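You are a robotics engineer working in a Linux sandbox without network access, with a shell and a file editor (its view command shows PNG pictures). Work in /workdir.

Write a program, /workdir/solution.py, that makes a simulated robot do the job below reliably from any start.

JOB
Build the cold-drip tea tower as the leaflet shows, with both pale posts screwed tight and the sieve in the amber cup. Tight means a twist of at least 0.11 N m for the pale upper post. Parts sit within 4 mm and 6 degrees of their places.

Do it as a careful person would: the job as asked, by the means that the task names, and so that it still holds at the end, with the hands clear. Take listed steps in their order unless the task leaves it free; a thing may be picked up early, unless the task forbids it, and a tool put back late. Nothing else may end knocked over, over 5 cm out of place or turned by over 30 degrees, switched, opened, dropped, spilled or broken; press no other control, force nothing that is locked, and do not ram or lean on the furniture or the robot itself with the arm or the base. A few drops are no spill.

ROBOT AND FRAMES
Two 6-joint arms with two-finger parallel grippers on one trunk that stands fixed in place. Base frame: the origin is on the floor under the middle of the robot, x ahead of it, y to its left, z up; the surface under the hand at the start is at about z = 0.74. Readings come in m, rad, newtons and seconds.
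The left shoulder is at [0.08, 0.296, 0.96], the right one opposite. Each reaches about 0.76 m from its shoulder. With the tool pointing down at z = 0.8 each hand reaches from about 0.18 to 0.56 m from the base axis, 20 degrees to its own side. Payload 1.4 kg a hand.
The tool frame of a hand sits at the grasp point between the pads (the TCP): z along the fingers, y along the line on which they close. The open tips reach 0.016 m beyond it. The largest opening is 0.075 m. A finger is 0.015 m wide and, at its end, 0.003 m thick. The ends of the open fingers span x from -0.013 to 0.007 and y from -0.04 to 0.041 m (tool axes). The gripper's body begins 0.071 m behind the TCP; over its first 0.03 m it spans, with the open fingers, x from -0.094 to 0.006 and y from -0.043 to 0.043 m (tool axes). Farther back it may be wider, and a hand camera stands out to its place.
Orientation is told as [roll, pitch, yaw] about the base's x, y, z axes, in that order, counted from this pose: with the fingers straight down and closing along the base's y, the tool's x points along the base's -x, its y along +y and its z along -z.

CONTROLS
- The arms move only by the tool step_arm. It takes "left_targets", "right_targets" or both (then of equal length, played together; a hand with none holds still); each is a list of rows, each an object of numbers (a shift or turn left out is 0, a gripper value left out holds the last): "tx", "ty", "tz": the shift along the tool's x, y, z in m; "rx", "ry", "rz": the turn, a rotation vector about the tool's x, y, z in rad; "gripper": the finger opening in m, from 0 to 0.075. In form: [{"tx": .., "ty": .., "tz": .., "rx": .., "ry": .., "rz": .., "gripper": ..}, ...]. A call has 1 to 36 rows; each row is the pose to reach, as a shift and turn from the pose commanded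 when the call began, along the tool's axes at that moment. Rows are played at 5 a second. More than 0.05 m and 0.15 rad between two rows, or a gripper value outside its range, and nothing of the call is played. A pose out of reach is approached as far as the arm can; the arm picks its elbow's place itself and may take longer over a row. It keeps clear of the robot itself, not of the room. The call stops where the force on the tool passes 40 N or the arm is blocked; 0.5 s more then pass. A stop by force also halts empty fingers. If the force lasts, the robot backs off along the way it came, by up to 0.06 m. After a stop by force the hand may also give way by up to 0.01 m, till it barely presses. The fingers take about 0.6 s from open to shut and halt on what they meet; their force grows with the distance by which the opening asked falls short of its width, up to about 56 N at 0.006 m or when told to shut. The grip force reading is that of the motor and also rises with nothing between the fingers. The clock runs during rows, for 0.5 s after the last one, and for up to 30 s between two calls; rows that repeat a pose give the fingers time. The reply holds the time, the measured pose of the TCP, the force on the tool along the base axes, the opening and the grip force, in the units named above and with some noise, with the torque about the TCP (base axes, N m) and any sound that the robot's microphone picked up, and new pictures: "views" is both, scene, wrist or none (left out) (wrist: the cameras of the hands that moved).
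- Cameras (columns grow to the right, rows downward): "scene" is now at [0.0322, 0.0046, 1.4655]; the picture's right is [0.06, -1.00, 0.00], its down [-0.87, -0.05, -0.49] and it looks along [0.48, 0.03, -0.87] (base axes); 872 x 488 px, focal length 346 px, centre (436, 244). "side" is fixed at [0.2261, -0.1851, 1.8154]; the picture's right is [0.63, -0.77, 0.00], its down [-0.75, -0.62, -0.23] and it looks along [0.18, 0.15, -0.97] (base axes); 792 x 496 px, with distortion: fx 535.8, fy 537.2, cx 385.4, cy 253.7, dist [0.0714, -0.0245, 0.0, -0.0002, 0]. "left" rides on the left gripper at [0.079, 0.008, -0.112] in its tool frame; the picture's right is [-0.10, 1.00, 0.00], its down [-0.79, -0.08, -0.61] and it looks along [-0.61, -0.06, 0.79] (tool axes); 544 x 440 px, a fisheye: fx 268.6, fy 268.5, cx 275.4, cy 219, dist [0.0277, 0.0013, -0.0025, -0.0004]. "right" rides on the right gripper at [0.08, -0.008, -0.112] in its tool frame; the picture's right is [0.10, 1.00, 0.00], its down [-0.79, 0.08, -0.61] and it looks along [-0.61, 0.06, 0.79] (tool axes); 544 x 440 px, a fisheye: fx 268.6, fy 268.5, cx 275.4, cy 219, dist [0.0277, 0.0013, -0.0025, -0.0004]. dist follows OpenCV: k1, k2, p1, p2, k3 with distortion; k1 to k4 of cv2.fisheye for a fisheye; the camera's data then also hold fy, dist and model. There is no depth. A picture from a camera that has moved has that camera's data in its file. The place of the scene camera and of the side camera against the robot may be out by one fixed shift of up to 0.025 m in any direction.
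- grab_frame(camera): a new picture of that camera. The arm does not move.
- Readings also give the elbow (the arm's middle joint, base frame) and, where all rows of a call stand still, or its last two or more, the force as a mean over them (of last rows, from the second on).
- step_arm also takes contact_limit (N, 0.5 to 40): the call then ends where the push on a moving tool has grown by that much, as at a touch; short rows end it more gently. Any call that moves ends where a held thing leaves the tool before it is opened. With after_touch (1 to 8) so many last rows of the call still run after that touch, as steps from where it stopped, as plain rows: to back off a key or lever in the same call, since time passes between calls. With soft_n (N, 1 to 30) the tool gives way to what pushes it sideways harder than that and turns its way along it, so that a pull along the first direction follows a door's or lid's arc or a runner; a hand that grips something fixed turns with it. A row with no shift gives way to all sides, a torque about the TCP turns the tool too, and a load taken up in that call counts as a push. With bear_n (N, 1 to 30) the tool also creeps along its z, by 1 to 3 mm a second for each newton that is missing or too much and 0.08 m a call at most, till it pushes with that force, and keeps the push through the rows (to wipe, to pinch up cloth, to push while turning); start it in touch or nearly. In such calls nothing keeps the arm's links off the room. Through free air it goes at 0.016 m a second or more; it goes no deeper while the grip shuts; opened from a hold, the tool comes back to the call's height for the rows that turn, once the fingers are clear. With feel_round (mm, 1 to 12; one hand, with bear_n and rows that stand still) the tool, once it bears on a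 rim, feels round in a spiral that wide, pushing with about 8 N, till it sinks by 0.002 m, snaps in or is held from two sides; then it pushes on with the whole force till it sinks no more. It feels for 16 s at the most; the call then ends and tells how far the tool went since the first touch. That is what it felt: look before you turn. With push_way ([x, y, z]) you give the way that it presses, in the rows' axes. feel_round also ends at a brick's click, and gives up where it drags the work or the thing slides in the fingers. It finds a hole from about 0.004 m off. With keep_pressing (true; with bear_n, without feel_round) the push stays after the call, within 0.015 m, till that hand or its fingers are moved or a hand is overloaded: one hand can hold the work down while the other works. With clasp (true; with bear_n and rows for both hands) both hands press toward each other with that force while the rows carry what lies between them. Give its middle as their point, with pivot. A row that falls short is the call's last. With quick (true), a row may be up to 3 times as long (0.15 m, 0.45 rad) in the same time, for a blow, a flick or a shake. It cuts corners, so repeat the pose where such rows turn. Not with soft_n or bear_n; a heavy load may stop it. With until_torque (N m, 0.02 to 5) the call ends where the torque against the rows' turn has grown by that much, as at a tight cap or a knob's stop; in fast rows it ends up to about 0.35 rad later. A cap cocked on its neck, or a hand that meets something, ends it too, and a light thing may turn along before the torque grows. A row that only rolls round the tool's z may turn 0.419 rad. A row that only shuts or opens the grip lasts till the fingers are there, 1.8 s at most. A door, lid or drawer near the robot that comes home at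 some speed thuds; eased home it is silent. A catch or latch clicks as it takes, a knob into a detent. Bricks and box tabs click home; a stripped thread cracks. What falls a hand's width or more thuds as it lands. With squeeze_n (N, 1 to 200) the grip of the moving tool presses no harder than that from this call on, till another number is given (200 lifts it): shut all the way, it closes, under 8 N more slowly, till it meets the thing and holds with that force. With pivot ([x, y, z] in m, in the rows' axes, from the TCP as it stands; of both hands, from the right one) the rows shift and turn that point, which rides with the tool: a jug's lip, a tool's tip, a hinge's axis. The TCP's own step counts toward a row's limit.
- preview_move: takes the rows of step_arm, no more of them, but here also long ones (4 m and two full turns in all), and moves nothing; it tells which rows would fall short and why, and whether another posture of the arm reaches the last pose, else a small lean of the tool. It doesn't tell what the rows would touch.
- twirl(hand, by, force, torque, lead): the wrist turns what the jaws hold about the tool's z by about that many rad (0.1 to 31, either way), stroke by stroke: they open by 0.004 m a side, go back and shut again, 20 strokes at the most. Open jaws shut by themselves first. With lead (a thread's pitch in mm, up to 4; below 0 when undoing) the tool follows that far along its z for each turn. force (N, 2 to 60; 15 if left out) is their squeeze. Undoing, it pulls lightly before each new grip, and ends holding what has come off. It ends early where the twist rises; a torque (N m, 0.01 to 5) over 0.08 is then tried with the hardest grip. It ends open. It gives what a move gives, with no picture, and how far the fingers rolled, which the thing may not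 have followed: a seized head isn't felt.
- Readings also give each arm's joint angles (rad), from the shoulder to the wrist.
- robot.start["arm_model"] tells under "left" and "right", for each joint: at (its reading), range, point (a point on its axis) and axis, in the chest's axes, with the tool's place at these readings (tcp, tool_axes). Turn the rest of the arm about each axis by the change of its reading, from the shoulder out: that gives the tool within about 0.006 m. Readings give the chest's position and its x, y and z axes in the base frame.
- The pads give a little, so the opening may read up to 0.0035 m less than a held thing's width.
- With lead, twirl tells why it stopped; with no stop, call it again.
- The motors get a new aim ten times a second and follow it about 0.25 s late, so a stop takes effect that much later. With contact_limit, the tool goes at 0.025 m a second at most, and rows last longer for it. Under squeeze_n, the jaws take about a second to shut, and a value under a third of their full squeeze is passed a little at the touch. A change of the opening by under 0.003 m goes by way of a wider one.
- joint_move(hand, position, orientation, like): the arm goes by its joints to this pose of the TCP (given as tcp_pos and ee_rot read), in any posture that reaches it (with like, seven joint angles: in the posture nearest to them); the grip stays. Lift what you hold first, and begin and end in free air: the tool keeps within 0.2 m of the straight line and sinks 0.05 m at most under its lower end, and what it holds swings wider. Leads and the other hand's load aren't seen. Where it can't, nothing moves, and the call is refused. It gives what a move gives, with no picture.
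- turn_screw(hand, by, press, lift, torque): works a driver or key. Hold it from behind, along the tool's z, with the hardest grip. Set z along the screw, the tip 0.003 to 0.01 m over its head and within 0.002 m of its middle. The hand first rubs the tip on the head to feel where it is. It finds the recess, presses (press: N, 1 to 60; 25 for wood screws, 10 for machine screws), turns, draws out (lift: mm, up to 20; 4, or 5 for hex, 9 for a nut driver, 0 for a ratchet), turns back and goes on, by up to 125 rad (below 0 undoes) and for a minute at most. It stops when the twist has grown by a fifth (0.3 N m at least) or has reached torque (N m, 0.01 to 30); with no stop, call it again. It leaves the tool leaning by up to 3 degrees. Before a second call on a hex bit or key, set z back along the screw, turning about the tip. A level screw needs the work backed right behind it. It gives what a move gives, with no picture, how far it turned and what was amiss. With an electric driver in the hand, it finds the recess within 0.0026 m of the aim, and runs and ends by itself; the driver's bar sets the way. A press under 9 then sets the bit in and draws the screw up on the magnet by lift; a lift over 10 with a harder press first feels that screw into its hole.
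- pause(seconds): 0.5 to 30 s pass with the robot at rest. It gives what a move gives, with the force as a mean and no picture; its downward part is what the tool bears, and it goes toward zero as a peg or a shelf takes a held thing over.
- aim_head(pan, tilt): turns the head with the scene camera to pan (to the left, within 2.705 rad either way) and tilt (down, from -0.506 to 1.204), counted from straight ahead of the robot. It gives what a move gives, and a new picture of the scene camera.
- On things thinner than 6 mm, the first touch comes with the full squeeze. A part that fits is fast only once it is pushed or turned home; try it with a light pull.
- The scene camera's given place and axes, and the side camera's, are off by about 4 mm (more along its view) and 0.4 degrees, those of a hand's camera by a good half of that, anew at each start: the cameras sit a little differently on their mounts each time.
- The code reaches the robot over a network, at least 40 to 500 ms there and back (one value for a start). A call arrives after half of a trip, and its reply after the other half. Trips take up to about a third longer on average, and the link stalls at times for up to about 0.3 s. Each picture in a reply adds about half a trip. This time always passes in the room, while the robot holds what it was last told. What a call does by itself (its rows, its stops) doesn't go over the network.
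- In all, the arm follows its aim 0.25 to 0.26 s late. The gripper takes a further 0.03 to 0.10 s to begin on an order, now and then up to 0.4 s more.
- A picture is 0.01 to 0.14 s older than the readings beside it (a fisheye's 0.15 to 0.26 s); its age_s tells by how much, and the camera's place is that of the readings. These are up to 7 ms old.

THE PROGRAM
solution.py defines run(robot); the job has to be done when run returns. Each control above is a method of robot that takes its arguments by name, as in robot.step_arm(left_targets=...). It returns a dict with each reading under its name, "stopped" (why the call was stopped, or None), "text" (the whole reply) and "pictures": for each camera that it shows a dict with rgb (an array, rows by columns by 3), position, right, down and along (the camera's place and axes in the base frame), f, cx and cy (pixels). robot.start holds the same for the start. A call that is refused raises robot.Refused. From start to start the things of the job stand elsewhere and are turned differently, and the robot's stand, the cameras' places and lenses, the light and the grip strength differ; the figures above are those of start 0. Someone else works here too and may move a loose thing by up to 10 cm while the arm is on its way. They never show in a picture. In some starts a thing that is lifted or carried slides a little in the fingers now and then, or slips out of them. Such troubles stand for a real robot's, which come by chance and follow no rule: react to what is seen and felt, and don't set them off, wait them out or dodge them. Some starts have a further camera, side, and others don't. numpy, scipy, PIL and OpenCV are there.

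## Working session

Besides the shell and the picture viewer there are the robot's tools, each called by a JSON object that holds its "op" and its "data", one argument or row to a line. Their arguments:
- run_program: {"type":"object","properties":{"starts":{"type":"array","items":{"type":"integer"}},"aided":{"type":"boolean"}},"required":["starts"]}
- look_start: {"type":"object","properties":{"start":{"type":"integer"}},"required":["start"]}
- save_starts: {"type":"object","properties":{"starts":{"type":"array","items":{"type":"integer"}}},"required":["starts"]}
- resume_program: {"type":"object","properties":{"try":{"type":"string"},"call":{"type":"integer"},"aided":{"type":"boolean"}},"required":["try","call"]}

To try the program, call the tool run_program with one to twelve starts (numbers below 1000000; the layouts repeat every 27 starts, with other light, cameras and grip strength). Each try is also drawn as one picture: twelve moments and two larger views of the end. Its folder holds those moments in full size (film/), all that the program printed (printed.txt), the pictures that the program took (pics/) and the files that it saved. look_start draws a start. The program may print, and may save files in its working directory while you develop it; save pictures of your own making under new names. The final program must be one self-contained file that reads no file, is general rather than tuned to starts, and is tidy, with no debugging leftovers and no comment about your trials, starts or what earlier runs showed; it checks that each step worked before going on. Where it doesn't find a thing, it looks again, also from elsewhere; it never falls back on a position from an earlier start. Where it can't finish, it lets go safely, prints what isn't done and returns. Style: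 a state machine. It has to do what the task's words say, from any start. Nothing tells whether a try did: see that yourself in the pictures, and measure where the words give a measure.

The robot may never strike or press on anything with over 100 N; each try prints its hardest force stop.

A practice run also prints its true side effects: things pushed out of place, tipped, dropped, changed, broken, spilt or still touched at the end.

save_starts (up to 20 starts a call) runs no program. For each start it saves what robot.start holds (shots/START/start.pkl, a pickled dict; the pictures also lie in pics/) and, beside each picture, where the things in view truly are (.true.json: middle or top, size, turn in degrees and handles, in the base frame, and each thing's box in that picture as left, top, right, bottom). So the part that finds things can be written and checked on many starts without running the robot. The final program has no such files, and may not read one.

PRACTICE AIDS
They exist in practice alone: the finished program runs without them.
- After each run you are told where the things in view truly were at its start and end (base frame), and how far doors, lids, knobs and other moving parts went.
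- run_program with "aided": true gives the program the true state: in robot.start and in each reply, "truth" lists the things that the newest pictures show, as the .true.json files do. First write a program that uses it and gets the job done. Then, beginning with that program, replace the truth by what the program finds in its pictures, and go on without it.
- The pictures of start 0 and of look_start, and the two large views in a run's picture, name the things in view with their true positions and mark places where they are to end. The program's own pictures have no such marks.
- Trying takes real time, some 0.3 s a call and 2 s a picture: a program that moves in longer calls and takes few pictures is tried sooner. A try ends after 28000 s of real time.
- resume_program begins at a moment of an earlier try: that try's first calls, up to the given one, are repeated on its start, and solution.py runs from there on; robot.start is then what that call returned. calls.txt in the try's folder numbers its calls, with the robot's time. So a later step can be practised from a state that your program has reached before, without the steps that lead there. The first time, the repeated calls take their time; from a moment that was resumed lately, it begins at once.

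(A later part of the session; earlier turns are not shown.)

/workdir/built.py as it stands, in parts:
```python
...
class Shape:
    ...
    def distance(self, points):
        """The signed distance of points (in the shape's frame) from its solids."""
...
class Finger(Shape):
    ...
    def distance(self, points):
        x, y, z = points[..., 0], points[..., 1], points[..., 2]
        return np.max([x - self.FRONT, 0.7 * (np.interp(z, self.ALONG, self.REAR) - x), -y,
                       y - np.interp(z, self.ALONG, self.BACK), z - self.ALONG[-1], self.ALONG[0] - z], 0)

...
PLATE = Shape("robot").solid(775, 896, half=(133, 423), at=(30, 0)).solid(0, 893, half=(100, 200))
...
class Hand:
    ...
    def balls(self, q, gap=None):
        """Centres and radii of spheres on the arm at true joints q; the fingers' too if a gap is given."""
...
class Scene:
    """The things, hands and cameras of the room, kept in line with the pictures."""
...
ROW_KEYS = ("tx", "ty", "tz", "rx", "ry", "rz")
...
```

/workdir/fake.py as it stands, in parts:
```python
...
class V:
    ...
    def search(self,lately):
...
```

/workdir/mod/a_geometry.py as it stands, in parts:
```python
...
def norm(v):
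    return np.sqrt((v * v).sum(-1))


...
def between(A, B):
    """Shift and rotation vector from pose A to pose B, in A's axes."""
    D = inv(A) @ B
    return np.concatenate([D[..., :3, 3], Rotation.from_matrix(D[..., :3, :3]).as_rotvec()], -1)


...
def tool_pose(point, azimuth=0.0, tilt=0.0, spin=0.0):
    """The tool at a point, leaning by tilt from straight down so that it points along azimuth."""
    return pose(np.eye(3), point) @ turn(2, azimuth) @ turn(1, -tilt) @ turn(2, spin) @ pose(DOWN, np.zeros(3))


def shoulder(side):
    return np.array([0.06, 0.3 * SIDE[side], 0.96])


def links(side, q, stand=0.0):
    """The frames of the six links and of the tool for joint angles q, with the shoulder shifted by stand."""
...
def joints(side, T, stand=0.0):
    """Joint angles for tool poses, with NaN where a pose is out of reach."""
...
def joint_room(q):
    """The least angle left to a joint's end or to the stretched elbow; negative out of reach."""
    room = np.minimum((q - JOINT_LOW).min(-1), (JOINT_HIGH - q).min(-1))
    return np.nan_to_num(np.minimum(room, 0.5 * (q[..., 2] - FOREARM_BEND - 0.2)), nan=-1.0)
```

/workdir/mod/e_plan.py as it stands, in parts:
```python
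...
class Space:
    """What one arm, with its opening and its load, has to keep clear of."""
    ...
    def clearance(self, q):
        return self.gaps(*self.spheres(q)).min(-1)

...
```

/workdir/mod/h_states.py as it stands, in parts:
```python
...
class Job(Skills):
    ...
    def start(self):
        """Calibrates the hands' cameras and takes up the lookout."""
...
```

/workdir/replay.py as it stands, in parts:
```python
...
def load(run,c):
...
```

```bash
cd /workdir; cat mod/d_search.py
```

```text
from d_vision import *

# ---------------------------------------------------------------- finding things anywhere on the table

GROUND = np.stack(np.meshgrid(np.arange(0.1, 0.95, 0.003), np.arange(-0.62, 0.85, 0.003), TABLE), -1)[:, :, 0]


@functools.cache
def templates(shape):
    """A shape's edges, as Shape.edges gives them, by the azimuth and elevation of the eye."""
    table = np.zeros((1 if len(shape.tilts) > 1 else 18, 15, 48, 14), np.float32)
    for i, j in np.ndindex(table.shape[:2]):
        eye = shape.middle + (turn(2, i * 20 * DEG) @ turn(1, (j + 0.5) * 12 * DEG))[:3, 2] * 0.6
        rows = shape.edges(eye)
        if shape.opaque:
            rows = rows[~blocked(shape, np.eye(4), rows[:, :3], eye, -0.4 * MM)]
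        weights = np.cumsum(rows[:, 12])
        table[i, j] = rows[np.searchsorted(weights, (np.arange(48) + 0.5) / 48 * weights[-1])]
        outside = unit(table[i, j, :, 6:9]) * 3 * MM + table[i, j, :, :3]
        table[i, j, :, 13] *= ~blocked(shape, np.eye(4), 2 * outside - eye, eye, 0.0)
    return table


def hull(shape):
    return np.vstack([shape.curves[:, :3], np.zeros(3)])


def resting(shape, seeds):
    """Poses on the table from rows of the middle's x and y, the yaw and the index of a tilt."""
    leaning = turn(0, shape.tilts) @ shift(*-shape.middle)
    heights, k = -apply(leaning, hull(shape))[..., 2].min(1), seeds[:, 3].astype(int)
    return shift(seeds[:, 0], seeds[:, 1], TABLE + heights[k]) @ turn(2, seeds[:, 2]) @ leaning[k]


def middle(shape, T):
    return apply(T, shape.middle[None])[..., 0, :]


def strayed(points, lately):
    """How far points lie beyond the surroundings of the pose that a thing had lately, if there is one."""
    return 0.0 if lately is None else np.maximum(norm(points[..., :2] - lately[:2, 3]) - 0.08, 0)


class Search:
    """Looks through one view for shapes at rest on the table, by their colours and their edges."""

    def __init__(self, scene, view):
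        self.scene, self.view = scene, view
        self.all_edges = np.minimum(view.evidence((0, 0), view.valid.shape[::-1]), 0.33) * view.valid
        logs = np.log(view.image + 6)
        colour = np.dstack([logs.mean(2), logs[..., 0] - logs[..., 1], logs[..., 2] - logs[..., 1]])
        below = view.sample(colour, self.project(GROUND[::3, ::3])).reshape(-1, 3)
        wood = below[(below[:, 0] > 3.6) & (below[:, 1] > 0.05) & (below[:, 1] - below[:, 2] > 0.3)]
        colour -= np.median(wood, 0) if len(wood) > 100 else colour.mean((0, 1))
        self.likeness = {}
        for name, numbers in COLOURS.items():
            mean, tolerance = np.reshape(np.float32(numbers), (2, 3))
            alike = np.exp(-0.5 * norm((colour - mean) / tolerance) ** 2)
            self.likeness[name] = cv2.GaussianBlur(alike, (0, 0), 1) * view.valid

    def project(self, points):
        return self.view.pixels(apply(inv(self.view.camera.world()), points))

    def unexplained(self):
        """The edge maps without the edges of the things that are known."""
        mask, eye = np.ones_like(self.view.valid), self.view.camera.world()[None, :3, 3]
        for thing in self.scene.placed():
            if len(thing.shape.curves):
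                T = thing.world()
                rows = thing.shape.edges(apply(inv(T), eye)[0])
                half = rows[:, None, 3:6] * np.array([[-0.6], [0.6]]) * thing.shape.spacing * MM
                ends = np.clip(self.project(apply(T, rows[:, None, :3] + half)), -99, 999)
                cv2.polylines(mask, list(np.round(ends).astype(np.int32)), False, 0, 4)
        return self.all_edges * mask

    def sights(self, shape, edges, lately):
        """Lines of sight to busy spots that have a shape's colour and aren't taken by a known thing."""
        busy = cv2.GaussianBlur(np.maximum(edges.max(0) - 0.12, 0), (0, 0), 4) + 0.003
        weight = self.view.sample(self.likeness[shape.marks[0][0]] * busy, self.project(GROUND))
        weight = (weight * (np.exp(-0.5 * (strayed(GROUND, lately) / 0.08) ** 2) + 0.03)).ravel() + 1e-12
        points = GROUND.reshape(-1, 3)[RANDOM.choice(len(weight), 5000, p=weight / weight.sum(dtype=float))]
        screens, balls = self.scene.covers()
        screens = [s for s in screens if s[0] not in FIXTURES or s[0] is shape]
        screens += [(t.shape, t.world(), 3 * MM) for t in self.scene.placed() if t.shape.marks and not t.shape.opaque]
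        eye = self.view.camera.world()[:3, 3]
        return points[~hidden(points, eye, screens, balls)] - eye

    def painted(self, shape, T):
        """How well the marks of a shape at these poses have their colours, from 0 to 1."""
        C = np.float32(inv(self.view.camera.world()) @ T)
        shown = [self.view.sample(self.likeness[colour], self.view.pixels(apply(C, np.float32(points))))
                 for colour, points in shape.marks]
        return np.mean([np.minimum(2.5 * likeness, 1).mean(1) for likeness in shown], 0)

    def score(self, shape, T, edges):
        view, table, camera = self.view, templates(shape), self.view.camera.world()
        eye = unit(apply(inv(T), camera[None, :3, 3])[:, 0] - shape.middle)
        azimuth, elevation = np.arctan2(eye[:, 1], eye[:, 0]), np.arccos(eye[:, 2])
        C = np.float32(inv(camera) @ (T @ turn(2, azimuth) if len(table) == 1 else T))
        rows = table[np.round(azimuth / (20 * DEG)).astype(int) % len(table), (elevation / (12.01 * DEG)).astype(int)]
        points = apply(C, rows[..., :3])
        pixels = view.pixels(points)
        along, out = (view.pixels(points + 1e-3 * rows[..., k:k + 3] @ np.swapaxes(C[:, :3, :3], 1, 2)) - pixels
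                      for k in (3, 6))
        layer = np.round(np.arctan2(along[..., 0], -along[..., 1]) / (np.pi / 8)).astype(int) % 8
        at = np.clip(np.round(pixels), 0, np.array(view.valid.shape[::-1]) - 1).astype(int)
        inner, outer = (view.sample(self.likeness[shape.marks[-1][0]], pixels + k * unit(out)) for k in (-2.5, 3))
        contrast = ((inner - outer) * rows[..., 13]).sum(1) / (rows[..., 13].sum(1) + 1)
        contrast *= shape.marks[-1][0] != "maple"
        return 5 * edges[layer, at[..., 1], at[..., 0]].mean(1) + self.painted(shape, T) + contrast

    def candidates(self, shape, fallen, lately, count=12000):
        """The likeliest poses of a shape, standing or fallen over."""
        edges, eye = self.unexplained(), self.view.camera.world()[:3, 3]
        rays = self.sights(shape, edges, lately)
        if not len(rays) or fallen >= len(shape.tilts):
            return []
        rays, marks = RANDOM.choice(rays, count), RANDOM.choice(shape.marks[0][1], count)
        tilts = RANDOM.integers(1, len(shape.tilts), count) if fallen else np.zeros(count)
        seeds = np.c_[np.zeros((count, 2)), RANDOM.uniform(-np.pi, np.pi, count), tilts]
        marks = apply(resting(shape, seeds), marks[:, None])[:, 0]
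        seeds[:, :2] = (eye + rays * (marks[:, 2:] - eye[2]) / rays[:, 2:] - marks)[:, :2]
        rough = self.painted(shape, resting(shape, seeds)) + RANDOM.uniform(0, 0.5, count)
        seeds = seeds[np.argsort(-rough)[:count // 2]]
        cell = np.array([0.012, 0.012, 0.4 if fallen or len(shape.tilts) == 1 else 99, 1])
        for step in np.array([6, 4, 2.5, 1.6, 1, 0]) * MM * (1 + shape.radius / 0.2):
            seeds = seeds[np.argsort(-self.score(shape, resting(shape, seeds), edges))]
            firsts = np.unique(np.round(seeds / cell), axis=0, return_index=True)[1]
            seeds = seeds[np.sort(firsts)[:int(20 + 12 * step / MM)]]
            copies = np.repeat(seeds, 14 if step else 0, 0)
            seeds = np.vstack([seeds, copies + RANDOM.normal(size=copies.shape) * step * [1, 1, 1 / shape.radius, 0]])
        poses, chosen = resting(shape, seeds), []
        scores = self.score(shape, poses, edges)
        left = scores > scores[0] - 0.5
        while left.any() and len(chosen) < 4:
            k = left.argmax()
            chosen.append(poses[k])
            left &= (norm(seeds[:, :2] - seeds[k, :2]) > 0.02) | (poses[:, :3, 2] @ poses[k, :3, 2] < 0.9)
        return chosen


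def settle(scene, shape, T, camera):
    """Slides a pose along the line of sight onto what lies under it; gives it with its covariance."""
    sight = middle(shape, T) - camera.world()[:3, 3]
    under = [t for t in scene.placed() if t.shape in (*FIXTURES, PLINTH)]

    def raised(height):
        return shift(*height * sight / sight[2]) @ T

    def over(floor, height):
        foot = apply(raised(floor), hull(shape))
        foot = foot[foot[:, 2] < TABLE + floor + 0.011] * [1, 1, 0] + (TABLE + height) * UP
        return np.any([t.shape.distance(apply(inv(t.world()), foot)) < 2 * MM for t in under] + [foot[:, 0] < 0], 0)

    if shape in (PLINTH, BOARD, LEAFLET):
        cov = spread(4, 0.3, 0.1, 2)
    else:
        on_board, on_plinth = over(8 * MM, 4 * MM).mean(), over(25 * MM, 22 * MM).mean()
        level = not over(8 * MM, 12 * MM).any() and on_board in (0, 1) and lean(T) < 0.1 and shape is not DARK_POST
        T = raised(25 * MM if on_plinth > 0.6 and shape is not DARK_POST else 8 * MM if on_board > 0.5 else 0)
        cov = spread(3, 0.5, 0.3, 3) if level else spread(4, 4, 3 if lean(T) < 0.1 else 7, 6)
        if shape in (DARK_POST, PALE_POST) and lean(T) < 0.1:
            boards = [t.world() for t in under if t.shape is BOARD and on_board > 0.5]
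            nearest = min(boards, key=lambda board: norm(board[:3, 3] - T[:3, 3]), default=T)
            T, cov[5, 5] = pose(upright(nearest)[:3, :3], T[:3, 3]), ((2 if boards else 12) * DEG) ** 2
    return T, cov


def sliding(camera, T):
    """How a thing that a camera sees on the table slides and turns with the camera's errors."""
    sight, slide = T[:3, 3] - camera.world()[:3, 3], np.diag([1.0, 1, 0, 0, 0, 1])
    slide[:2, 2] = -sight[:2] / min(sight[2], -0.03)
    return adjoint(np.eye(3), T[:3, 3]) @ slide @ adjoint(np.eye(3), -T[:3, 3]) @ camera.motion()


FOUND, CONVINCING = 0.45, 0.62
Finding = collections.namedtuple("Finding", "merit sure base mean cov")


def judge(scene, searches, thing, lately):
    """Fits a thing to the views and tells how well they bear it out; near views that show much of it count more."""
    fits = scene.observe([search.view for search in searches], [thing])
    T, rows = thing.world(), [(0.0, 0.02, 0.0, False)]
    for search in searches:
        if (thing, search.view) in fits:
            fit, view = fits[thing, search.view], search.view
            distance = norm(middle(thing.shape, T) - view.camera.world()[:3, 3])
            close = distance < 7 * thing.shape.radius and fit.share > 0.4
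            rows.append((fit.quality, (fit.share * view.focal[0] * MM / distance) ** 2,
                         search.painted(thing.shape, T[None])[0], close))
    quality, weight, painted, near = np.array(rows).T
    merit = np.average(quality, weights=weight) + 0.3 * (painted[weight >= 0.2 * weight.max()].max() - 1)
    merit -= 0.05 * (lean(T) > 0.3) + 0.2 * strayed(T[:3, 3], lately)
    sure = near.any() or merit > CONVINCING and lean(T) < 0.3
    return Finding(merit, sure, thing.base, scene.belief.mean, scene.belief.cov)


def crowded(scene, thing):
    """Whether a thing would stick deep into another."""
    points = apply(thing.world(), thing.shape.spheres[:, :3])
    others = [t for t in scene.placed()
              if t is not thing and t.shape.marks and (t.shape is BOARD) == (thing.shape is BOARD)]
    return any((t.shape.distance(apply(inv(t.world()), points)) < 0).mean() > 0.2 for t in others)


def find(scene, searches, thing, hints, lately):
    """Puts a thing at the pose that the views bear out best, or nowhere; tells whether that is sure.

    The hinted poses are tried first, then those that a search of each view gives, mostly near where it was lately.
    """
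    belief, shape = scene.belief, thing.shape
    best = start = Finding(FOUND, False, None, belief.mean, belief.cov)

    def restore(finding):
        thing.base, thing.parent, belief.mean, belief.cov = finding.base, None, finding.mean.copy(), finding.cov.copy()

    def guesses():
        for T in hints:
            yield searches, T, spread(4, 3, 3, 4)
        for search, fallen in itertools.product(searches, (False, True)):
            if best.merit > CONVINCING and not fallen:
                return
            for T in search.candidates(shape, fallen, lately):
                if hints and shape in (PLINTH, BOARD) and hints[-1][:3, 0] @ T[:3, 0] < 0:
                    T = T @ turn(2, np.pi)
                yield sorted(searches, key=lambda s: s is not search), *settle(scene, shape, T, search.view.camera)

    restore(start)
    for order, T, cov in guesses():
        thing.put(T, cov, motion=sliding(order[0].view.camera, T))
        if not crowded(scene, thing):
            finding = judge(scene, order, thing, lately)
            if finding.merit > best.merit and not crowded(scene, thing):
                best = finding
        restore(start)
    restore(best)
    log("find", thing.name, best.merit, best.sure, thing.known() and (np.round(middle(shape, thing.world()), 3), lean(thing.world()) / DEG))
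    return best.sure


def align(scene, view):
    """Brings a hand's view in line with the known things, starting from whichever of them leads to the best fit."""
    belief, things = scene.belief, scene.placed()
    before, options = (belief.mean, belief.cov), []
    for first in things:
        if first.shape in (PLINTH, BOARD, YOKE):
            belief.mean, belief.cov = before
            fits = scene.observe([view], sorted(things, key=lambda t: norm(t.world()[:3, 3] - first.world()[:3, 3])))
            merit = sum((fit.quality - 0.4) * fit.count for fit in fits.values())
            options.append((merit, belief.mean, belief.cov))
    _, belief.mean, belief.cov = max(options + [(0, *before)], key=lambda option: option[0])


def mount_fixture(scene, views, fixture):
    """Puts the rack or the stand on the board, and the way round, at which it shows best; tells whether it shows."""
    def quality(board, way):
        T = board.world() @ turn(2, way)
        matches = [Match(view, fixture.shape, T, *scene.covers(fixture)) for view in views]
        return sum((m.best(spread(1, 1, 0.5, 0.5)).quality - 0.4) * m.share for m in matches if m.usable)

    options = [(quality(t, way), t, way) for t in scene.placed() if t.shape is BOARD for way in (0, np.pi)]
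    value, board, way = max(options, key=lambda option: option[0], default=(0, None, 0))
    if value > 0:
        fixture.put(board.world() @ turn(2, way), spread(0.5, 0.1, 0, 0.2), board)
    return value > 0.1
```

```bash
cd /workdir; cp solution.py solution_029.py; cat > exp9.py <<'E'
import os; os.environ['OMP_NUM_THREADS']=os.environ['OPENBLAS_NUM_THREADS']='1'
import sys,pickle,time; sys.path.insert(0,'/workdir'); sys.path.insert(0,'/workdir/mod')
from h_states import *
def run(robot):
    scene=Scene(robot.start); out=[]; t0=time.time(); rng=np.random.default_rng(1)
    hand=scene.hands['left']; space=Space(scene,hand,0.05,alone=True); space.wall=9
    while time.time()-t0<240 and len(out)<900:
        if len(out)%2: q=rng.uniform([-1.3,-1.2,.6,-1.4,-1.4,-1.95],[1.3,1.2,2.9,1.4,1.4,1.95])
        else:
            q=joints('left',tool_pose((rng.uniform(.15,.35),rng.uniform(.0,.5),rng.uniform(.76,1.15)),rng.uniform(-2,2),rng.uniform(-.3,1.7),rng.uniform(-1.9,1.9)))
        if not joint_room(q)>0.04: continue
        Q=np.linspace(hand.q,q,25)[1:]
        c=space.clearance(Q)
        if c.min()<0.002: continue
        T=links('left',Q)[-1]
        if T[:,1,3].min()<-.12: continue
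        rows=[dict(zip(ROW_KEYS,map(float,r))) for r in between(hand.read,T)]
        try: r=robot.preview_move(left_targets=rows)
        except robot.Refused as e: out.append((q,c,'refused '+str(e))); continue
        out.append((q,c,r['text']))
    pickle.dump((hand.q,out),open('prev.pkl','wb')); print(len(out)); print(out[0][2]); print({k:v for k,v in r.items() if k!='pictures'})
E
cat > solution.py <<'E'
import sys; sys.path.insert(0,'/workdir')
from exp9 import run
E
```

```text
(no output)
```

{"op": "run_program", "data": {
  "starts": [3],
  "aided": true
}}

```text
start 3: the program ran to its end; ended at 168 s after 900 calls; force stops 0; side effects: none; picture: runs/030_start3/film.png
truly, at the start (base frame, m): tower plinth middle [0.315, 0.029, 0.755], turned 3.0 degrees; dark lower post middle [0.479, 0.369, 0.811], turned -95.0 degrees; dark lower post middle [0.474, 0.31, 0.811], turned -95.0 degrees; wooden yoke middle [0.379, 0.28, 0.754], turned 67.0 degrees; wooden yoke middle [0.513, 0.049, 0.746], turned -21.0 degrees; glass beaker middle [0.277, -0.353, 0.769], turned -7.0 degrees; amber brewing cup middle [0.518, -0.415, 0.77], turned -105.0 degrees; steel sieve middle [0.558, -0.134, 0.765], turned -15.0 degrees; blue water flask middle [0.537, -0.329, 0.776], turned -80.0 degrees; wooden flask lid middle [0.268, -0.238, 0.754], turned -1.0 degrees; pale upper post middle [0.467, 0.24, 0.795], turned 85.0 degrees; pale upper post middle [0.461, 0.18, 0.795], turned 85.0 degrees; post board middle [0.406, 0.281, 0.753], turned -95.0 degrees; glassware board middle [0.416, -0.258, 0.75], turned -90.0 degrees
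truly, at the end (base frame, m): tower plinth middle [0.315, 0.029, 0.755], turned 3.0 degrees; dark lower post middle [0.479, 0.369, 0.811], turned -95.0 degrees; dark lower post middle [0.474, 0.31, 0.811], turned -95.0 degrees; wooden yoke middle [0.379, 0.28, 0.754], turned 67.0 degrees; wooden yoke middle [0.513, 0.049, 0.746], turned -21.0 degrees; glass beaker middle [0.277, -0.353, 0.769], turned -7.0 degrees; amber brewing cup middle [0.518, -0.415, 0.77], turned -105.0 degrees; steel sieve middle [0.558, -0.134, 0.765], turned -15.0 degrees; blue water flask middle [0.537, -0.329, 0.776], turned -80.0 degrees; wooden flask lid middle [0.268, -0.238, 0.754], turned -1.0 degrees; pale upper post middle [0.467, 0.24, 0.795], turned 85.0 degrees; pale upper post middle [0.461, 0.18, 0.795], turned 85.0 degrees; post board middle [0.406, 0.281, 0.753], turned -95.0 degrees; glassware board middle [0.416, -0.258, 0.75], turned -90.0 degrees
900
every row is in reach
{'stopped': None, 'text': 'every row is in reach', 'every row is in reach': '', 'truth': [{'name': 'tower plinth', 'centre': [0.315, 0.029, 0.755], 'size': [0.176, 0.11, 0.03], 'yaw': 3.0, 'tilt': 0, 'foot_top_z': [0.74, 0.77]}, {'name': 'dark lower post', 'centre': [0.479, 0.369, 0.811], 'size': [0.021, 0.021, 0.121], 'yaw': -95.0, 'tilt': 0, 'foot_top_z': [0.75, 0.871]}, {'name': 'dark lower post', 'centre': [0.474, 0.31, 0.811], 'size': [0.021, 0.021, 0.121], 'yaw': -95.0, 'tilt': 0, 'foot_top_z': [0.75, 0.871]}, {'name': 'wooden yoke', 'centre': [0.379, 0.28, 0.754], 'size': [0.151, 0.059, 0.012], 'yaw': 67.0, 'tilt': 0, 'foot_top_z': [0.748, 0.76]}, {'name': 'wooden yoke', 'centre': [0.513, 0.049, 0.746], 'size': [0.151, 0.059, 0.012], 'yaw': -21.0, 'tilt': 0, 'foot_top_z': [0.74, 0.752]}, {'name':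 'glass beaker', 'centre': [0.277, -0.353, 0.769], 'size': [0.054, 0.054, 0.058], 'yaw': -7.0, 'tilt': 0, 'foot_top_z': [0.74, 0.798]}, {'name': 'amber brewing cup', 'centre': [0.518, -0.415, 0.77], 'size': [0.053, 0.053, 0.06], 'yaw': -105.0, 'tilt': 0, 'foot_top_z': [0.74, 0.8]}, {'name': 'steel sieve', 'centre': [0.558, -0.134, 0.765], 'size': [0.046, 0.046, 0.05], 'yaw': -15.0, 'tilt': 0, 'foot_top_z': [0.74, 0.79]}, {'name': 'blue water flask', 'centre': [0.537, -0.329, 0.776], 'size': [0.057, 0.057, 0.073], 'yaw': -80.0, 'tilt': 0, 'foot_top_z': [0.74, 0.813]}, {'name': 'wooden flask lid', 'centre': [0.268, -0.238, 0.754], 'size': [0.058, 0.058, 0.028], 'yaw': -1.0, 'tilt': 0, 'foot_top_z': [0.74, 0.768]}, {'name': 'pale upper post', 'centre': [0.467, 0.24, 0.795], 'size': [0.021, 0.021, 0.094], 'yaw': 85.0, 'tilt': 0, 'foot_top_z': [0.748, 0.842]}, {'name': 'pale upper post', 'centre': [0.461, 0.18, 0.795], 'size': [0.021, 0.021, 0.094], 'yaw': 85.0, 'tilt': 0, 'foot_top_z': [0.748, 0.842]}, {'name': 'post board', 'centre': [0.406, 0.281, 0.753], 'size': [0.27, 0.2, 0.027], 'yaw': -95.0, 'tilt': 0, 'foot_top_z': [0.74, 0.767]}, {'name': 'glassware board', 'centre': [0.416, -0.258, 0.75], 'size': [0.27, 0.2, 0.02], 'yaw': -90.0, 'tilt': 0, 'foot_top_z': [0.74, 0.76]}]}
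```

```bash
cd /workdir; cp solution_029.py solution.py; ls runs | tail -2
```

```text
029_start771
030_start3
```

```bash
cd /workdir; cat > an41.py <<'E'
import sys,pickle,re; sys.path.insert(0,'mod')
from h_states import *
np.set_printoptions(precision=2,suppress=True,linewidth=200)
q0,out=pickle.load(open('runs/030_start3/prev.pkl','rb'))
import collections
print(collections.Counter(re.sub(r'[-\d.]+','#',t)[:150] for _,_,t in out).most_common(12))
k=0
for q,c,t in out:
    if 'every' in t or 'refused' in t: continue
    m=re.search(r'rows? (\d+)',t); i=int(m.group(1))-1 if m else 23
    Q=np.linspace(q0,q,25)[1:]; F=links('left',Q[i]); w=F[4][:3,3]-shoulder('left')
    k+=1
    if k<60: print(i,Q[i],'r %.3f'%(w@F[0][:3,0]),'c %.3f'%c[i],F[-1][:3,3],t[:110])
print(k)
E
python3 an41.py
```

```text
[('every row is in reach', 815), ('left hand would fall short: row # (row #: the arm is stretched; short by # m and # rad; another posture of the arm reaches the last pose)', 35), ("left hand would fall short: row # (row #: the arm can't take that pose from this posture; short by # m and # rad; another posture of the arm reaches t", 11), ('left hand would fall short: row # (row #: joint # at its end (# is at the shoulder); short by # m and # rad; another posture of the arm reaches the la', 11), ("left hand would fall short: row # (row #: the arm would meet the robot's body; short by # m and # rad; no clear posture reaches the last pose from her", 5), ("left hand would fall short: row #, # (row #: the arm can't take that pose from this posture; short by # m and # rad; another posture of the arm reache", 3), ("left hand would fall short: row #, # (row #: the arm would meet the robot's body; short by # m and # rad; no clear posture reaches the last pose from ", 2), ("left hand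 would fall short: row #, #, # (row #: the arm can't take that pose from this posture; short by # m and # rad; no clear posture reaches the l", 1), ("left hand would fall short: row #, #, #, #, #, #, #, # (row #: the arm would meet the robot's body; short by # m and # rad; no clear posture reaches t", 1), ("left hand would fall short: row #, #, #, #, #, #, # (row #: the arm can't take that pose from this posture; short by # m and # rad; another posture of", 1), ("left hand would fall short: row #, #, # (row #: the arm would meet the robot's body; short by # m and # rad; no clear posture reaches the last pose fr", 1), ("left hand would fall short: row #, #, # (row #: the arm can't take that pose from this posture; short by # m and # rad; another posture of the arm rea", 1)]
23 [ 0.85 -0.22  1.86 -1.32  0.71  0.15] r 0.235 c 0.040 [0.19 0.61 1.44] left hand would fall short: row 24 (row 24: the arm can't take that pose from this posture; short by 0.025 m a
20 [ 0.49 -0.66  1.55 -1.05 -0.58 -0.32] r -0.004 c 0.040 [0.11 0.24 1.59] left hand would fall short: row 21 (row 21: the arm is stretched; short by 0.047 m and 5.411 rad; another post
22 [-0.95 -0.68  1.28 -0.45 -0.5   0.27] r -0.047 c 0.039 [-0.    0.23  1.61] left hand would fall short: row 23 (row 23: the arm is stretched; short by 0.05 m and 5.655 rad; another postu
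17 [ 0.72 -0.04  1.37 -0.13  0.94  1.25] r 0.303 c 0.040 [0.31 0.67 1.4 ] left hand would fall short: row 18 (row 18: the arm is stretched; short by 0.033 m and 5.201 rad; another post
23 [-1.08 -0.45  1.19  0.69 -0.39 -1.61] r 0.099 c 0.040 [0.16 0.05 1.46] left hand would fall short: row 24 (row 24: the arm can't take that pose from this posture; short by 0.033 m a
18 [ 0.68  0.02  1.26 -0.64  0.91  0.7 ] r 0.289 c 0.040 [0.29 0.63 1.49] left hand would fall short: row 19 (row 19: the arm is stretched; short by 0.034 m and 5.341 rad; another post
18 [ 0.62 -0.63  1.21 -0.21  0.24  0.95] r -0.024 c 0.040 [0.11 0.34 1.63] left hand would fall short: row 19, 20, 24 (row 19: the arm can't take that pose from this posture; short by 0
16 [ 0.93 -0.64  2.35  1.27 -0.59 -0.16] r 0.125 c 0.040 [0.19 0.33 0.98] left hand would fall short: row 17, 18, 19, 20, 21, 22, 23, 24 (row 17: the arm would meet the robot's body; s
18 [-0.33 -0.19  1.15 -0.68  0.82  1.05] r 0.156 c 0.040 [0.3  0.32 1.61] left hand would fall short: row 19 (row 19: the arm is stretched; short by 0.044 m and 5.603 rad; another post
17 [ 0.67 -0.78  1.29  1.    0.25 -0.07] r -0.024 c 0.032 [0.14 0.42 1.36] left hand would fall short: row 18, 19, 20, 21, 22, 23, 24 (row 18: the arm can't take that pose from this pos
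23 [ 0.69 -1.17  1.07  0.28  0.21  1.27] r -0.295 c 0.004 [-0.13  0.13  1.54] left hand would fall short: row 24 (row 24: the arm is stretched; short by 0.056 m and 5.882 rad; another post
23 [ 0.92 -1.03  2.28 -1.24  0.03  0.48] r 0.010 c 0.017 [0.1  0.33 1.47] left hand would fall short: row 24 (row 24: joint 6 at its end (1 is at the shoulder); short by 0.042 m and 5.
23 [ 0.27 -1.11  1.58 -0.03  1.27  0.37] r -0.129 c 0.014 [-0.04  0.43  1.43] left hand would fall short: row 24 (row 24: the arm can't take that pose from this posture; short by 0.032 m a
22 [ 0.39 -0.8   1.11  0.06 -0.9   1.54] r -0.126 c 0.030 [0.03 0.12 1.53] left hand would fall short: row 23, 24 (row 23: the arm would meet the robot's body; short by 0.021 m and 0.03
19 [ 0.73 -0.28  1.34 -0.93 -0.91 -1.27] r 0.141 c 0.040 [0.26 0.34 1.59] left hand would fall short: row 20 (row 20: the arm is stretched; short by 0.04 m and 5.411 rad; another postu
18 [ 0.02 -0.75  1.54 -0.54  0.92  0.66] r -0.011 c 0.034 [0.11 0.42 1.55] left hand would fall short: row 19 (row 19: the arm can't take that pose from this posture; short by 0.049 m a
22 [ 1.   -0.91  1.33  1.02  0.51  1.6 ] r -0.071 c 0.018 [0.07 0.4  1.4 ] left hand would fall short: row 23 (row 23: joint 4 at its end (1 is at the shoulder); short by 0.029 m and 5.
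17 [ 0.3  -0.65  1.56 -0.16  1.04  1.01] r 0.064 c 0.040 [0.18 0.47 1.49] left hand would fall short: row 18, 21 (row 18: the arm can't take that pose from this posture; short by 0.041
21 [-0.82 -0.9   2.4   1.01  0.5   0.09] r 0.096 c 0.024 [0.22 0.24 1.  ] left hand would fall short: row 22, 23, 24 (row 22: the arm would meet the robot's body; short by 0.009 m and 
14 [-0.12 -0.45  1.06  0.01 -0.67 -1.36] r 0.039 c 0.040 [0.19 0.21 1.62] left hand would fall short: row 15 (row 15: the arm is stretched; short by 0.068 m and 5.742 rad; another post
22 [-1.15 -0.96  1.28 -0.41  0.07 -0.7 ] r -0.185 c 0.021 [0.03 0.47 1.6 ] left hand would fall short: row 23 (row 23: the arm is stretched; short by 0.054 m and 5.76 rad; another postu
17 [-0.05 -0.8   1.64 -0.52 -0.2  -0.99] r -0.004 c 0.030 [0.13 0.3  1.58] left hand would fall short: row 18, 19, 20 (row 18: the arm can't take that pose from this posture; short by 0
21 [-0.28  0.14  0.72 -1.03  0.61  0.01] r 0.188 c 0.040 [0.29 0.33 1.64] left hand would fall short: row 22 (row 22: the arm is stretched; short by 0.037 m and 5.69 rad; another postu
22 [ 1.01  1.06  0.81 -0.61  0.88  1.19] r 0.573 c 0.040 [0.35 0.95 1.12] left hand would fall short: row 23 (row 23: the arm is stretched; short by 0.021 m and 5.079 rad; another post
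20 [ 1.19  0.14  0.97 -0.96  0.61 -0.58] r 0.261 c 0.040 [0.07 0.64 1.57] left hand would fall short: row 21 (row 21: the arm is stretched; short by 0.038 m and 5.48 rad; another postu
16 [ 0.23 -0.81  1.46  0.45  0.58  0.11] r -0.005 c 0.030 [0.18 0.42 1.43] left hand would fall short: row 17, 18, 19, 20, 21, 22, 23, 24 (row 17: the arm can't take that pose from this
21 [ 0.97  0.81  2.18  1.34 -1.04  1.49] r 0.239 c 0.015 [0.31 0.37 0.87] left hand would fall short: row 22, 23, 24 (row 22: joint 4 at its end (1 is at the shoulder); short by 0.008 
17 [ 0.73 -0.7   1.4  -0.27  0.14  0.2 ] r -0.009 c 0.037 [0.12 0.38 1.59] left hand would fall short: row 18, 19, 20, 21, 24 (row 18: the arm can't take that pose from this posture; sh
22 [ 0.76 -0.05  2.12 -0.69  0.56  1.79] r 0.323 c 0.040 [0.37 0.67 1.22] left hand would fall short: row 23 (row 23: the arm can't take that pose from this posture; short by 0.019 m a
21 [-0.34 -0.04  1.19 -1.04 -1.07 -0.  ] r 0.219 c 0.040 [0.27 0.07 1.53] left hand would fall short: row 22 (row 22: the arm is stretched; short by 0.034 m and 5.463 rad; another post
15 [-0.09 -0.73  1.18  0.83 -0.28  1.07] r -0.034 c 0.035 [0.17 0.21 1.45] left hand would fall short: row 16 (row 16: the arm can't take that pose from this posture; short by 0.049 m a
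21 [ 0.18 -0.56  0.79 -0.29  0.18  0.02] r -0.130 c 0.040 [-0.04  0.31  1.68] left hand would fall short: row 22 (row 22: the arm is stretched; short by 0.058 m and 5.969 rad; another post
23 [-1.1   0.51  1.93  0.22  0.5  -0.12] r 0.388 c 0.040 [ 0.32 -0.03  0.83] left hand would fall short: row 24 (row 24: the arm would meet the other arm; short by 0.028 m and 0.052 rad; 
21 [-0.4  -0.96  1.8  -0.98  0.09 -1.36] r -0.065 c 0.021 [0.01 0.38 1.55] left hand would fall short: row 22 (row 22: the arm is stretched; short by 0.046 m and 5.393 rad; another post
23 [-0.34 -0.65  2.84 -0.81 -1.29 -1.34] r 0.167 c 0.040 [0.25 0.08 1.1 ] left hand would fall short: row 24 (row 24: joint 4 at its end (1 is at the shoulder); short by 0.015 m and 3.
21 [ 0.94 -0.57  0.96  0.81 -1.23 -1.35] r -0.018 c 0.040 [0.22 0.28 1.48] left hand would fall short: row 22 (row 22: the arm can't take that pose from this posture; short by 0.024 m a
20 [ 0.7  -0.94  1.2  -0.06 -0.4  -1.49] r -0.175 c 0.022 [-0.03  0.19  1.61] left hand would fall short: row 21, 22, 23, 24 (row 21: the arm would meet the robot's body; short by 0.008 m 
23 [ 0.11 -0.1   2.63  0.66 -0.01  0.98] r 0.180 c 0.008 [0.21 0.28 0.82] left hand would fall short: row 24 (row 24: the arm would meet the robot's body; short by 0.004 m and 0.017 ra
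18 [ 0.38  0.12  1.18 -0.16  1.05  1.41] r 0.339 c 0.040 [0.43 0.58 1.42] left hand would fall short: row 19 (row 19: the arm is stretched; short by 0.029 m and 5.341 rad; another post
16 [ 0.38 -0.79  1.66 -0.47  0.52  1.1 ] r 0.009 c 0.031 [0.13 0.38 1.56] left hand would fall short: row 17 (row 17: joint 6 at its end (1 is at the shoulder); short by 0.059 m and 5.
17 [ 0.92 -0.3   1.53 -0.61  0.87  0.39] r 0.196 c 0.040 [0.15 0.61 1.48] left hand would fall short: row 18 (row 18: the arm is stretched; short by 0.039 m and 5.219 rad; another post
18 [-0.53 -0.63  1.24 -0.38  0.33 -0.87] r -0.027 c 0.040 [0.13 0.36 1.62] left hand would fall short: row 19, 24 (row 19: the arm can't take that pose from this posture; short by 0.041
21 [-0.96 -0.41  1.05  0.69 -0.68 -1.48] r 0.085 c 0.040 [0.14 0.06 1.48] left hand would fall short: row 22 (row 22: the arm can't take that pose from this posture; short by 0.039 m a
15 [ 0.58 -0.39  1.5  -0.39  0.89  0.91] r 0.159 c 0.040 [0.22 0.54 1.51] left hand would fall short: row 16 (row 16: the arm is stretched; short by 0.045 m and 5.288 rad; another post
22 [-0.27 -0.44  1.05 -1.01 -1.02  1.5 ] r -0.030 c 0.040 [-0.03  0.15  1.55] left hand would fall short: row 23 (row 23: the arm can't take that pose from this posture; short by 0.047 m a
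23 [ 1.58  0.35  2.6   0.37 -0.84 -1.77] r 0.204 c 0.009 [0.15 0.49 0.76] left hand would fall short: row 24 (row 24: the arm would meet the robot's body; short by 0.006 m and 0.07 rad
19 [-0.11 -0.92  2.06 -0.82 -0.36 -1.41] r 0.028 c 0.023 [0.15 0.27 1.51] left hand would fall short: row 20 (row 20: joint 6 at its end (1 is at the shoulder); short by 0.05 m and 5.8
20 [-0.16 -0.95  0.83  0.08  0.55  0.01] r -0.288 c 0.021 [-0.17  0.42  1.57] left hand would fall short: row 21 (row 21: the arm is stretched; short by 0.062 m and 6.021 rad; another post
19 [-0.   -0.72  2.62 -0.95  1.12  1.45] r 0.157 c 0.036 [0.31 0.43 1.24] left hand would fall short: row 20 (row 20: joint 4 at its end (1 is at the shoulder); short by 0.018 m and 4.
17 [-0.06 -0.6   1.01  1.25 -0.85 -1.06] r -0.013 c 0.040 [0.18 0.19 1.39] left hand would fall short: row 18 (row 18: joint 4 at its end (1 is at the shoulder); short by 0.022 m and 0.
18 [-0.34 -0.64  1.05 -0.47  0.58  0.7 ] r -0.097 c 0.040 [0.02 0.39 1.65] left hand would fall short: row 19 (row 19: the arm is stretched; short by 0.062 m and 5.76 rad; another postu
20 [ 0.34 -1.04  2.4   1.04  0.31  0.08] r 0.069 c 0.017 [0.18 0.39 1.  ] left hand would fall short: row 21, 22, 23, 24 (row 21: the arm would meet the robot's body; short by 0.004 m 
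23 [ 0.62 -0.65  0.88 -0.57 -0.52  1.84] r -0.168 c 0.030 [-0.05  0.08  1.6 ] left hand would fall short: row 24 (row 24: the arm would meet the robot's body; short by 0.057 m and 0.14 rad
20 [ 0.28 -0.11  1.31 -0.64 -1.01 -1.4 ] r 0.237 c 0.040 [0.39 0.27 1.53] left hand would fall short: row 21 (row 21: the arm is stretched; short by 0.034 m and 5.376 rad; another post
22 [ 0.86 -0.1   2.44  0.73 -0.1  -1.12] r 0.216 c 0.004 [0.18 0.47 0.85] left hand would fall short: row 23, 24 (row 23: the arm would meet the robot's body; short by 0.005 m and 0.01
20 [-0.25 -0.31  1.67 -0.79 -0.71 -1.39] r 0.205 c 0.040 [0.33 0.15 1.51] left hand would fall short: row 21 (row 21: the arm is stretched; short by 0.037 m and 5.079 rad; another post
19 [-0.21 -0.51  2.52  0.7   0.08  0.3 ] r 0.170 c 0.003 [0.26 0.26 0.91] left hand would fall short: row 20, 21, 22, 23, 24 (row 20: the arm would meet the robot's body; short by 0.00
23 [ 1.06  0.21  2.69  0.1  -0.63 -1.68] r 0.204 c 0.004 [0.23 0.47 0.77] left hand would fall short: row 24 (row 24: the arm would meet the robot's body; short by 0.004 m and 0.035 ra
22 [ 1.18 -0.28  1.56  1.08  0.69  1.73] r 0.216 c 0.040 [0.12 0.63 1.18] left hand would fall short: row 23 (row 23: joint 4 at its end (1 is at the shoulder); short by 0.017 m and 4.
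85
```

```bash
cd /workdir; cat > an42.py <<'E'
import sys,pickle,re; sys.path.insert(0,'mod')
from h_states import *
np.set_printoptions(precision=2,suppress=True,linewidth=200)
q0,out=pickle.load(open('runs/030_start3/prev.pkl','rb'))
s=pickle.load(open('shots/3/start.pkl','rb')); sc=Scene(s); h=sc.hands['left']
def feats(q):
    F=links('left',q); w=F[4][:3,3]-shoulder('left'); c,r=h.balls(q,0.075); c,r=c[11:],r[11:]
    seg=np.linspace(F[1][:3,3],F[2][:3,3],20)
    up=(cdist(c,seg).min(1)-r).min(); sh=(norm(c-F[1][:3,3])-r).min(); pl=(PLATE.distance(c)-r).min()
    base=(cdist(c,shoulder('left')+np.linspace([0,0,-.07],[0,0,0],5)).min(1)-r).min()
    return w@F[0][:3,0],up,sh,base,pl
ok=[]
for q,c,t in out:
    Q=np.linspace(q0,q,25)[1:]
    if 'every' in t: ok.append(np.array([feats(x) for x in Q[8::3]]).min(0)); continue
    m=re.search(r'row (\d+): ([^;]*); short by ([\d.]+) m and ([\d.]+) rad',t)
    if not m: print(t); continue
    if float(m.group(4))>1: continue
    i=int(m.group(1))-1
    print(i,Q[i],'r %.3f up %.3f sh %.3f base %.3f pl %.3f'%feats(Q[i]),links('left',Q[i])[-1][:3,3],m.group(2)[:44],m.group(3),m.group(4))
ok=np.array(ok); np.set_printoptions(precision=3); print(np.sort(ok,0)[:25])
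E
python3 an42.py
```

```text
18 [ 0.62 -0.63  1.21 -0.21  0.24  0.95] r -0.024 up 0.323 sh 0.515 base 0.515 pl 0.245 [0.11 0.34 1.63] the arm can't take that pose from this postu 0.049 0.157
16 [ 0.93 -0.64  2.35  1.27 -0.59 -0.16] r 0.125 up 0.019 sh 0.064 base 0.064 pl 0.048 [0.19 0.33 0.98] the arm would meet the robot's body 0.003 0.035
17 [ 0.67 -0.78  1.29  1.    0.25 -0.07] r -0.024 up 0.196 sh 0.285 base 0.286 pl 0.260 [0.14 0.42 1.36] the arm can't take that pose from this postu 0.03 0.105
22 [ 0.39 -0.8   1.11  0.06 -0.9   1.54] r -0.126 up 0.251 sh 0.450 base 0.444 pl 0.080 [0.03 0.12 1.53] the arm would meet the robot's body 0.021 0.035
21 [-0.82 -0.9   2.4   1.01  0.5   0.09] r 0.096 up 0.030 sh 0.046 base 0.048 pl 0.029 [0.22 0.24 1.  ] the arm would meet the robot's body 0.009 0.07
17 [-0.05 -0.8   1.64 -0.52 -0.2  -0.99] r -0.004 up 0.320 sh 0.457 base 0.457 pl 0.220 [0.13 0.3  1.58] the arm can't take that pose from this postu 0.009 0.017
16 [ 0.23 -0.81  1.46  0.45  0.58  0.11] r -0.005 up 0.278 sh 0.332 base 0.337 pl 0.275 [0.18 0.42 1.43] the arm can't take that pose from this postu 0.016 0.052
17 [ 0.73 -0.7   1.4  -0.27  0.14  0.2 ] r -0.009 up 0.323 sh 0.472 base 0.476 pl 0.257 [0.12 0.38 1.59] the arm can't take that pose from this postu 0.018 0.052
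15 [-0.09 -0.73  1.18  0.83 -0.28  1.07] r -0.034 up 0.258 sh 0.394 base 0.393 pl 0.146 [0.17 0.21 1.45] the arm can't take that pose from this postu 0.049 0.14
23 [-1.1   0.51  1.93  0.22  0.5  -0.12] r 0.388 up 0.245 sh 0.254 base 0.266 pl 0.040 [ 0.32 -0.03  0.83] the arm would meet the other arm 0.028 0.052
21 [ 0.94 -0.57  0.96  0.81 -1.23 -1.35] r -0.018 up 0.271 sh 0.461 base 0.460 pl 0.226 [0.22 0.28 1.48] the arm can't take that pose from this postu 0.024 0.087
20 [ 0.7  -0.94  1.2  -0.06 -0.4  -1.49] r -0.175 up 0.320 sh 0.508 base 0.502 pl 0.072 [-0.03  0.19  1.61] the arm would meet the robot's body 0.008 0.017
23 [ 0.11 -0.1   2.63  0.66 -0.01  0.98] r 0.180 up 0.106 sh 0.106 base 0.101 pl -0.003 [0.21 0.28 0.82] the arm would meet the robot's body 0.004 0.017
18 [-0.53 -0.63  1.24 -0.38  0.33 -0.87] r -0.027 up 0.321 sh 0.499 base 0.501 pl 0.261 [0.13 0.36 1.62] the arm can't take that pose from this postu 0.041 0.122
22 [-0.27 -0.44  1.05 -1.01 -1.02  1.5 ] r -0.030 up 0.253 sh 0.456 base 0.456 pl 0.117 [-0.03  0.15  1.55] the arm can't take that pose from this postu 0.047 0.122
23 [ 1.58  0.35  2.6   0.37 -0.84 -1.77] r 0.204 up 0.163 sh 0.163 base 0.157 pl 0.007 [0.15 0.49 0.76] the arm would meet the robot's body 0.006 0.07
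17 [-0.06 -0.6   1.01  1.25 -0.85 -1.06] r -0.013 up 0.244 sh 0.379 base 0.383 pl 0.171 [0.18 0.19 1.39] joint 4 at its end (1 is at the shoulder) 0.022 0.087
20 [ 0.34 -1.04  2.4   1.04  0.31  0.08] r 0.069 up 0.026 sh 0.044 base 0.043 pl 0.027 [0.18 0.39 1.  ] the arm would meet the robot's body 0.004 0.07
23 [ 0.62 -0.65  0.88 -0.57 -0.52  1.84] r -0.168 up 0.298 sh 0.532 base 0.525 pl 0.030 [-0.05  0.08  1.6 ] the arm would meet the robot's body 0.057 0.14
22 [ 0.86 -0.1   2.44  0.73 -0.1  -1.12] r 0.216 up 0.137 sh 0.137 base 0.149 pl -0.007 [0.18 0.47 0.85] the arm would meet the robot's body 0.005 0.017
19 [-0.21 -0.51  2.52  0.7   0.08  0.3 ] r 0.170 up 0.039 sh 0.039 base 0.057 pl 0.003 [0.26 0.26 0.91] the arm would meet the robot's body 0.003 0.017
23 [ 1.06  0.21  2.69  0.1  -0.63 -1.68] r 0.204 up 0.165 sh 0.165 base 0.176 pl 0.006 [0.23 0.47 0.77] the arm would meet the robot's body 0.004 0.035
23 [ 0.06  0.78  2.5   0.38  1.37 -0.39] r 0.194 up 0.079 sh 0.089 base 0.103 pl -0.001 [0.2  0.48 0.84] the arm would meet the robot's body 0.005 0.07
22 [-0.75  0.08  1.79 -0.68 -0.8   1.57] r 0.363 up 0.269 sh 0.373 base 0.388 pl 0.192 [ 0.28 -0.11  1.27] the arm would meet the other arm 0.032 0.105
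16 [ 0.59 -0.63  1.01  1.05 -0.2   0.56] r -0.026 up 0.203 sh 0.346 base 0.346 pl 0.243 [0.2  0.33 1.42] the arm can't take that pose from this postu 0.034 0.105
19 [ 0.84 -0.6   2.38  1.24 -0.35  0.12] r 0.132 up 0.024 sh 0.072 base 0.073 pl 0.029 [0.18 0.34 0.95] the arm would meet the robot's body 0.004 0.035
14 [-0.04 -0.65  1.09  1.08  0.88 -0.71] r -0.016 up 0.176 sh 0.358 base 0.355 pl 0.275 [0.14 0.44 1.39] the arm can't take that pose from this postu 0.019 0.052
21 [-0.87  0.55  1.27  1.25  0.67 -0.64] r 0.416 up 0.169 sh 0.322 base 0.339 pl 0.195 [0.41 0.08 0.99] the arm would meet the other arm 0.006 0.017
[[-0.344  0.036  0.04   0.051 -0.004]
 [-0.316  0.038  0.045  0.062 -0.004]
 [-0.282  0.04   0.049  0.062 -0.003]
 [-0.274  0.045  0.05   0.063 -0.001]
 [-0.217  0.045  0.054  0.064 -0.001]
 [-0.214  0.049  0.055  0.064  0.001]
 [-0.206  0.05   0.056  0.064  0.002]
 [-0.19   0.053  0.056  0.067  0.003]
 [-0.175  0.053  0.057  0.069  0.003]
 [-0.165  0.054  0.058  0.07   0.004]
 [-0.161  0.054  0.058  0.073  0.004]
 [-0.155  0.055  0.06   0.074  0.004]
 [-0.155  0.056  0.061  0.075  0.005]
 [-0.12   0.056  0.062  0.076  0.006]
 [-0.113  0.057  0.063  0.077  0.006]
 [-0.109  0.058  0.064  0.077  0.006]
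 [-0.1    0.059  0.066  0.08   0.007]
 [-0.094  0.06   0.066  0.08   0.007]
 [-0.093  0.061  0.068  0.081  0.007]
 [-0.093  0.062  0.068  0.081  0.007]
 [-0.081  0.062  0.069  0.081  0.008]
 [-0.068  0.062  0.069  0.082  0.008]
 [-0.065  0.063  0.07   0.082  0.008]
 [-0.064  0.064  0.07   0.083  0.009]
 [-0.063  0.066  0.07   0.083  0.009]]
```

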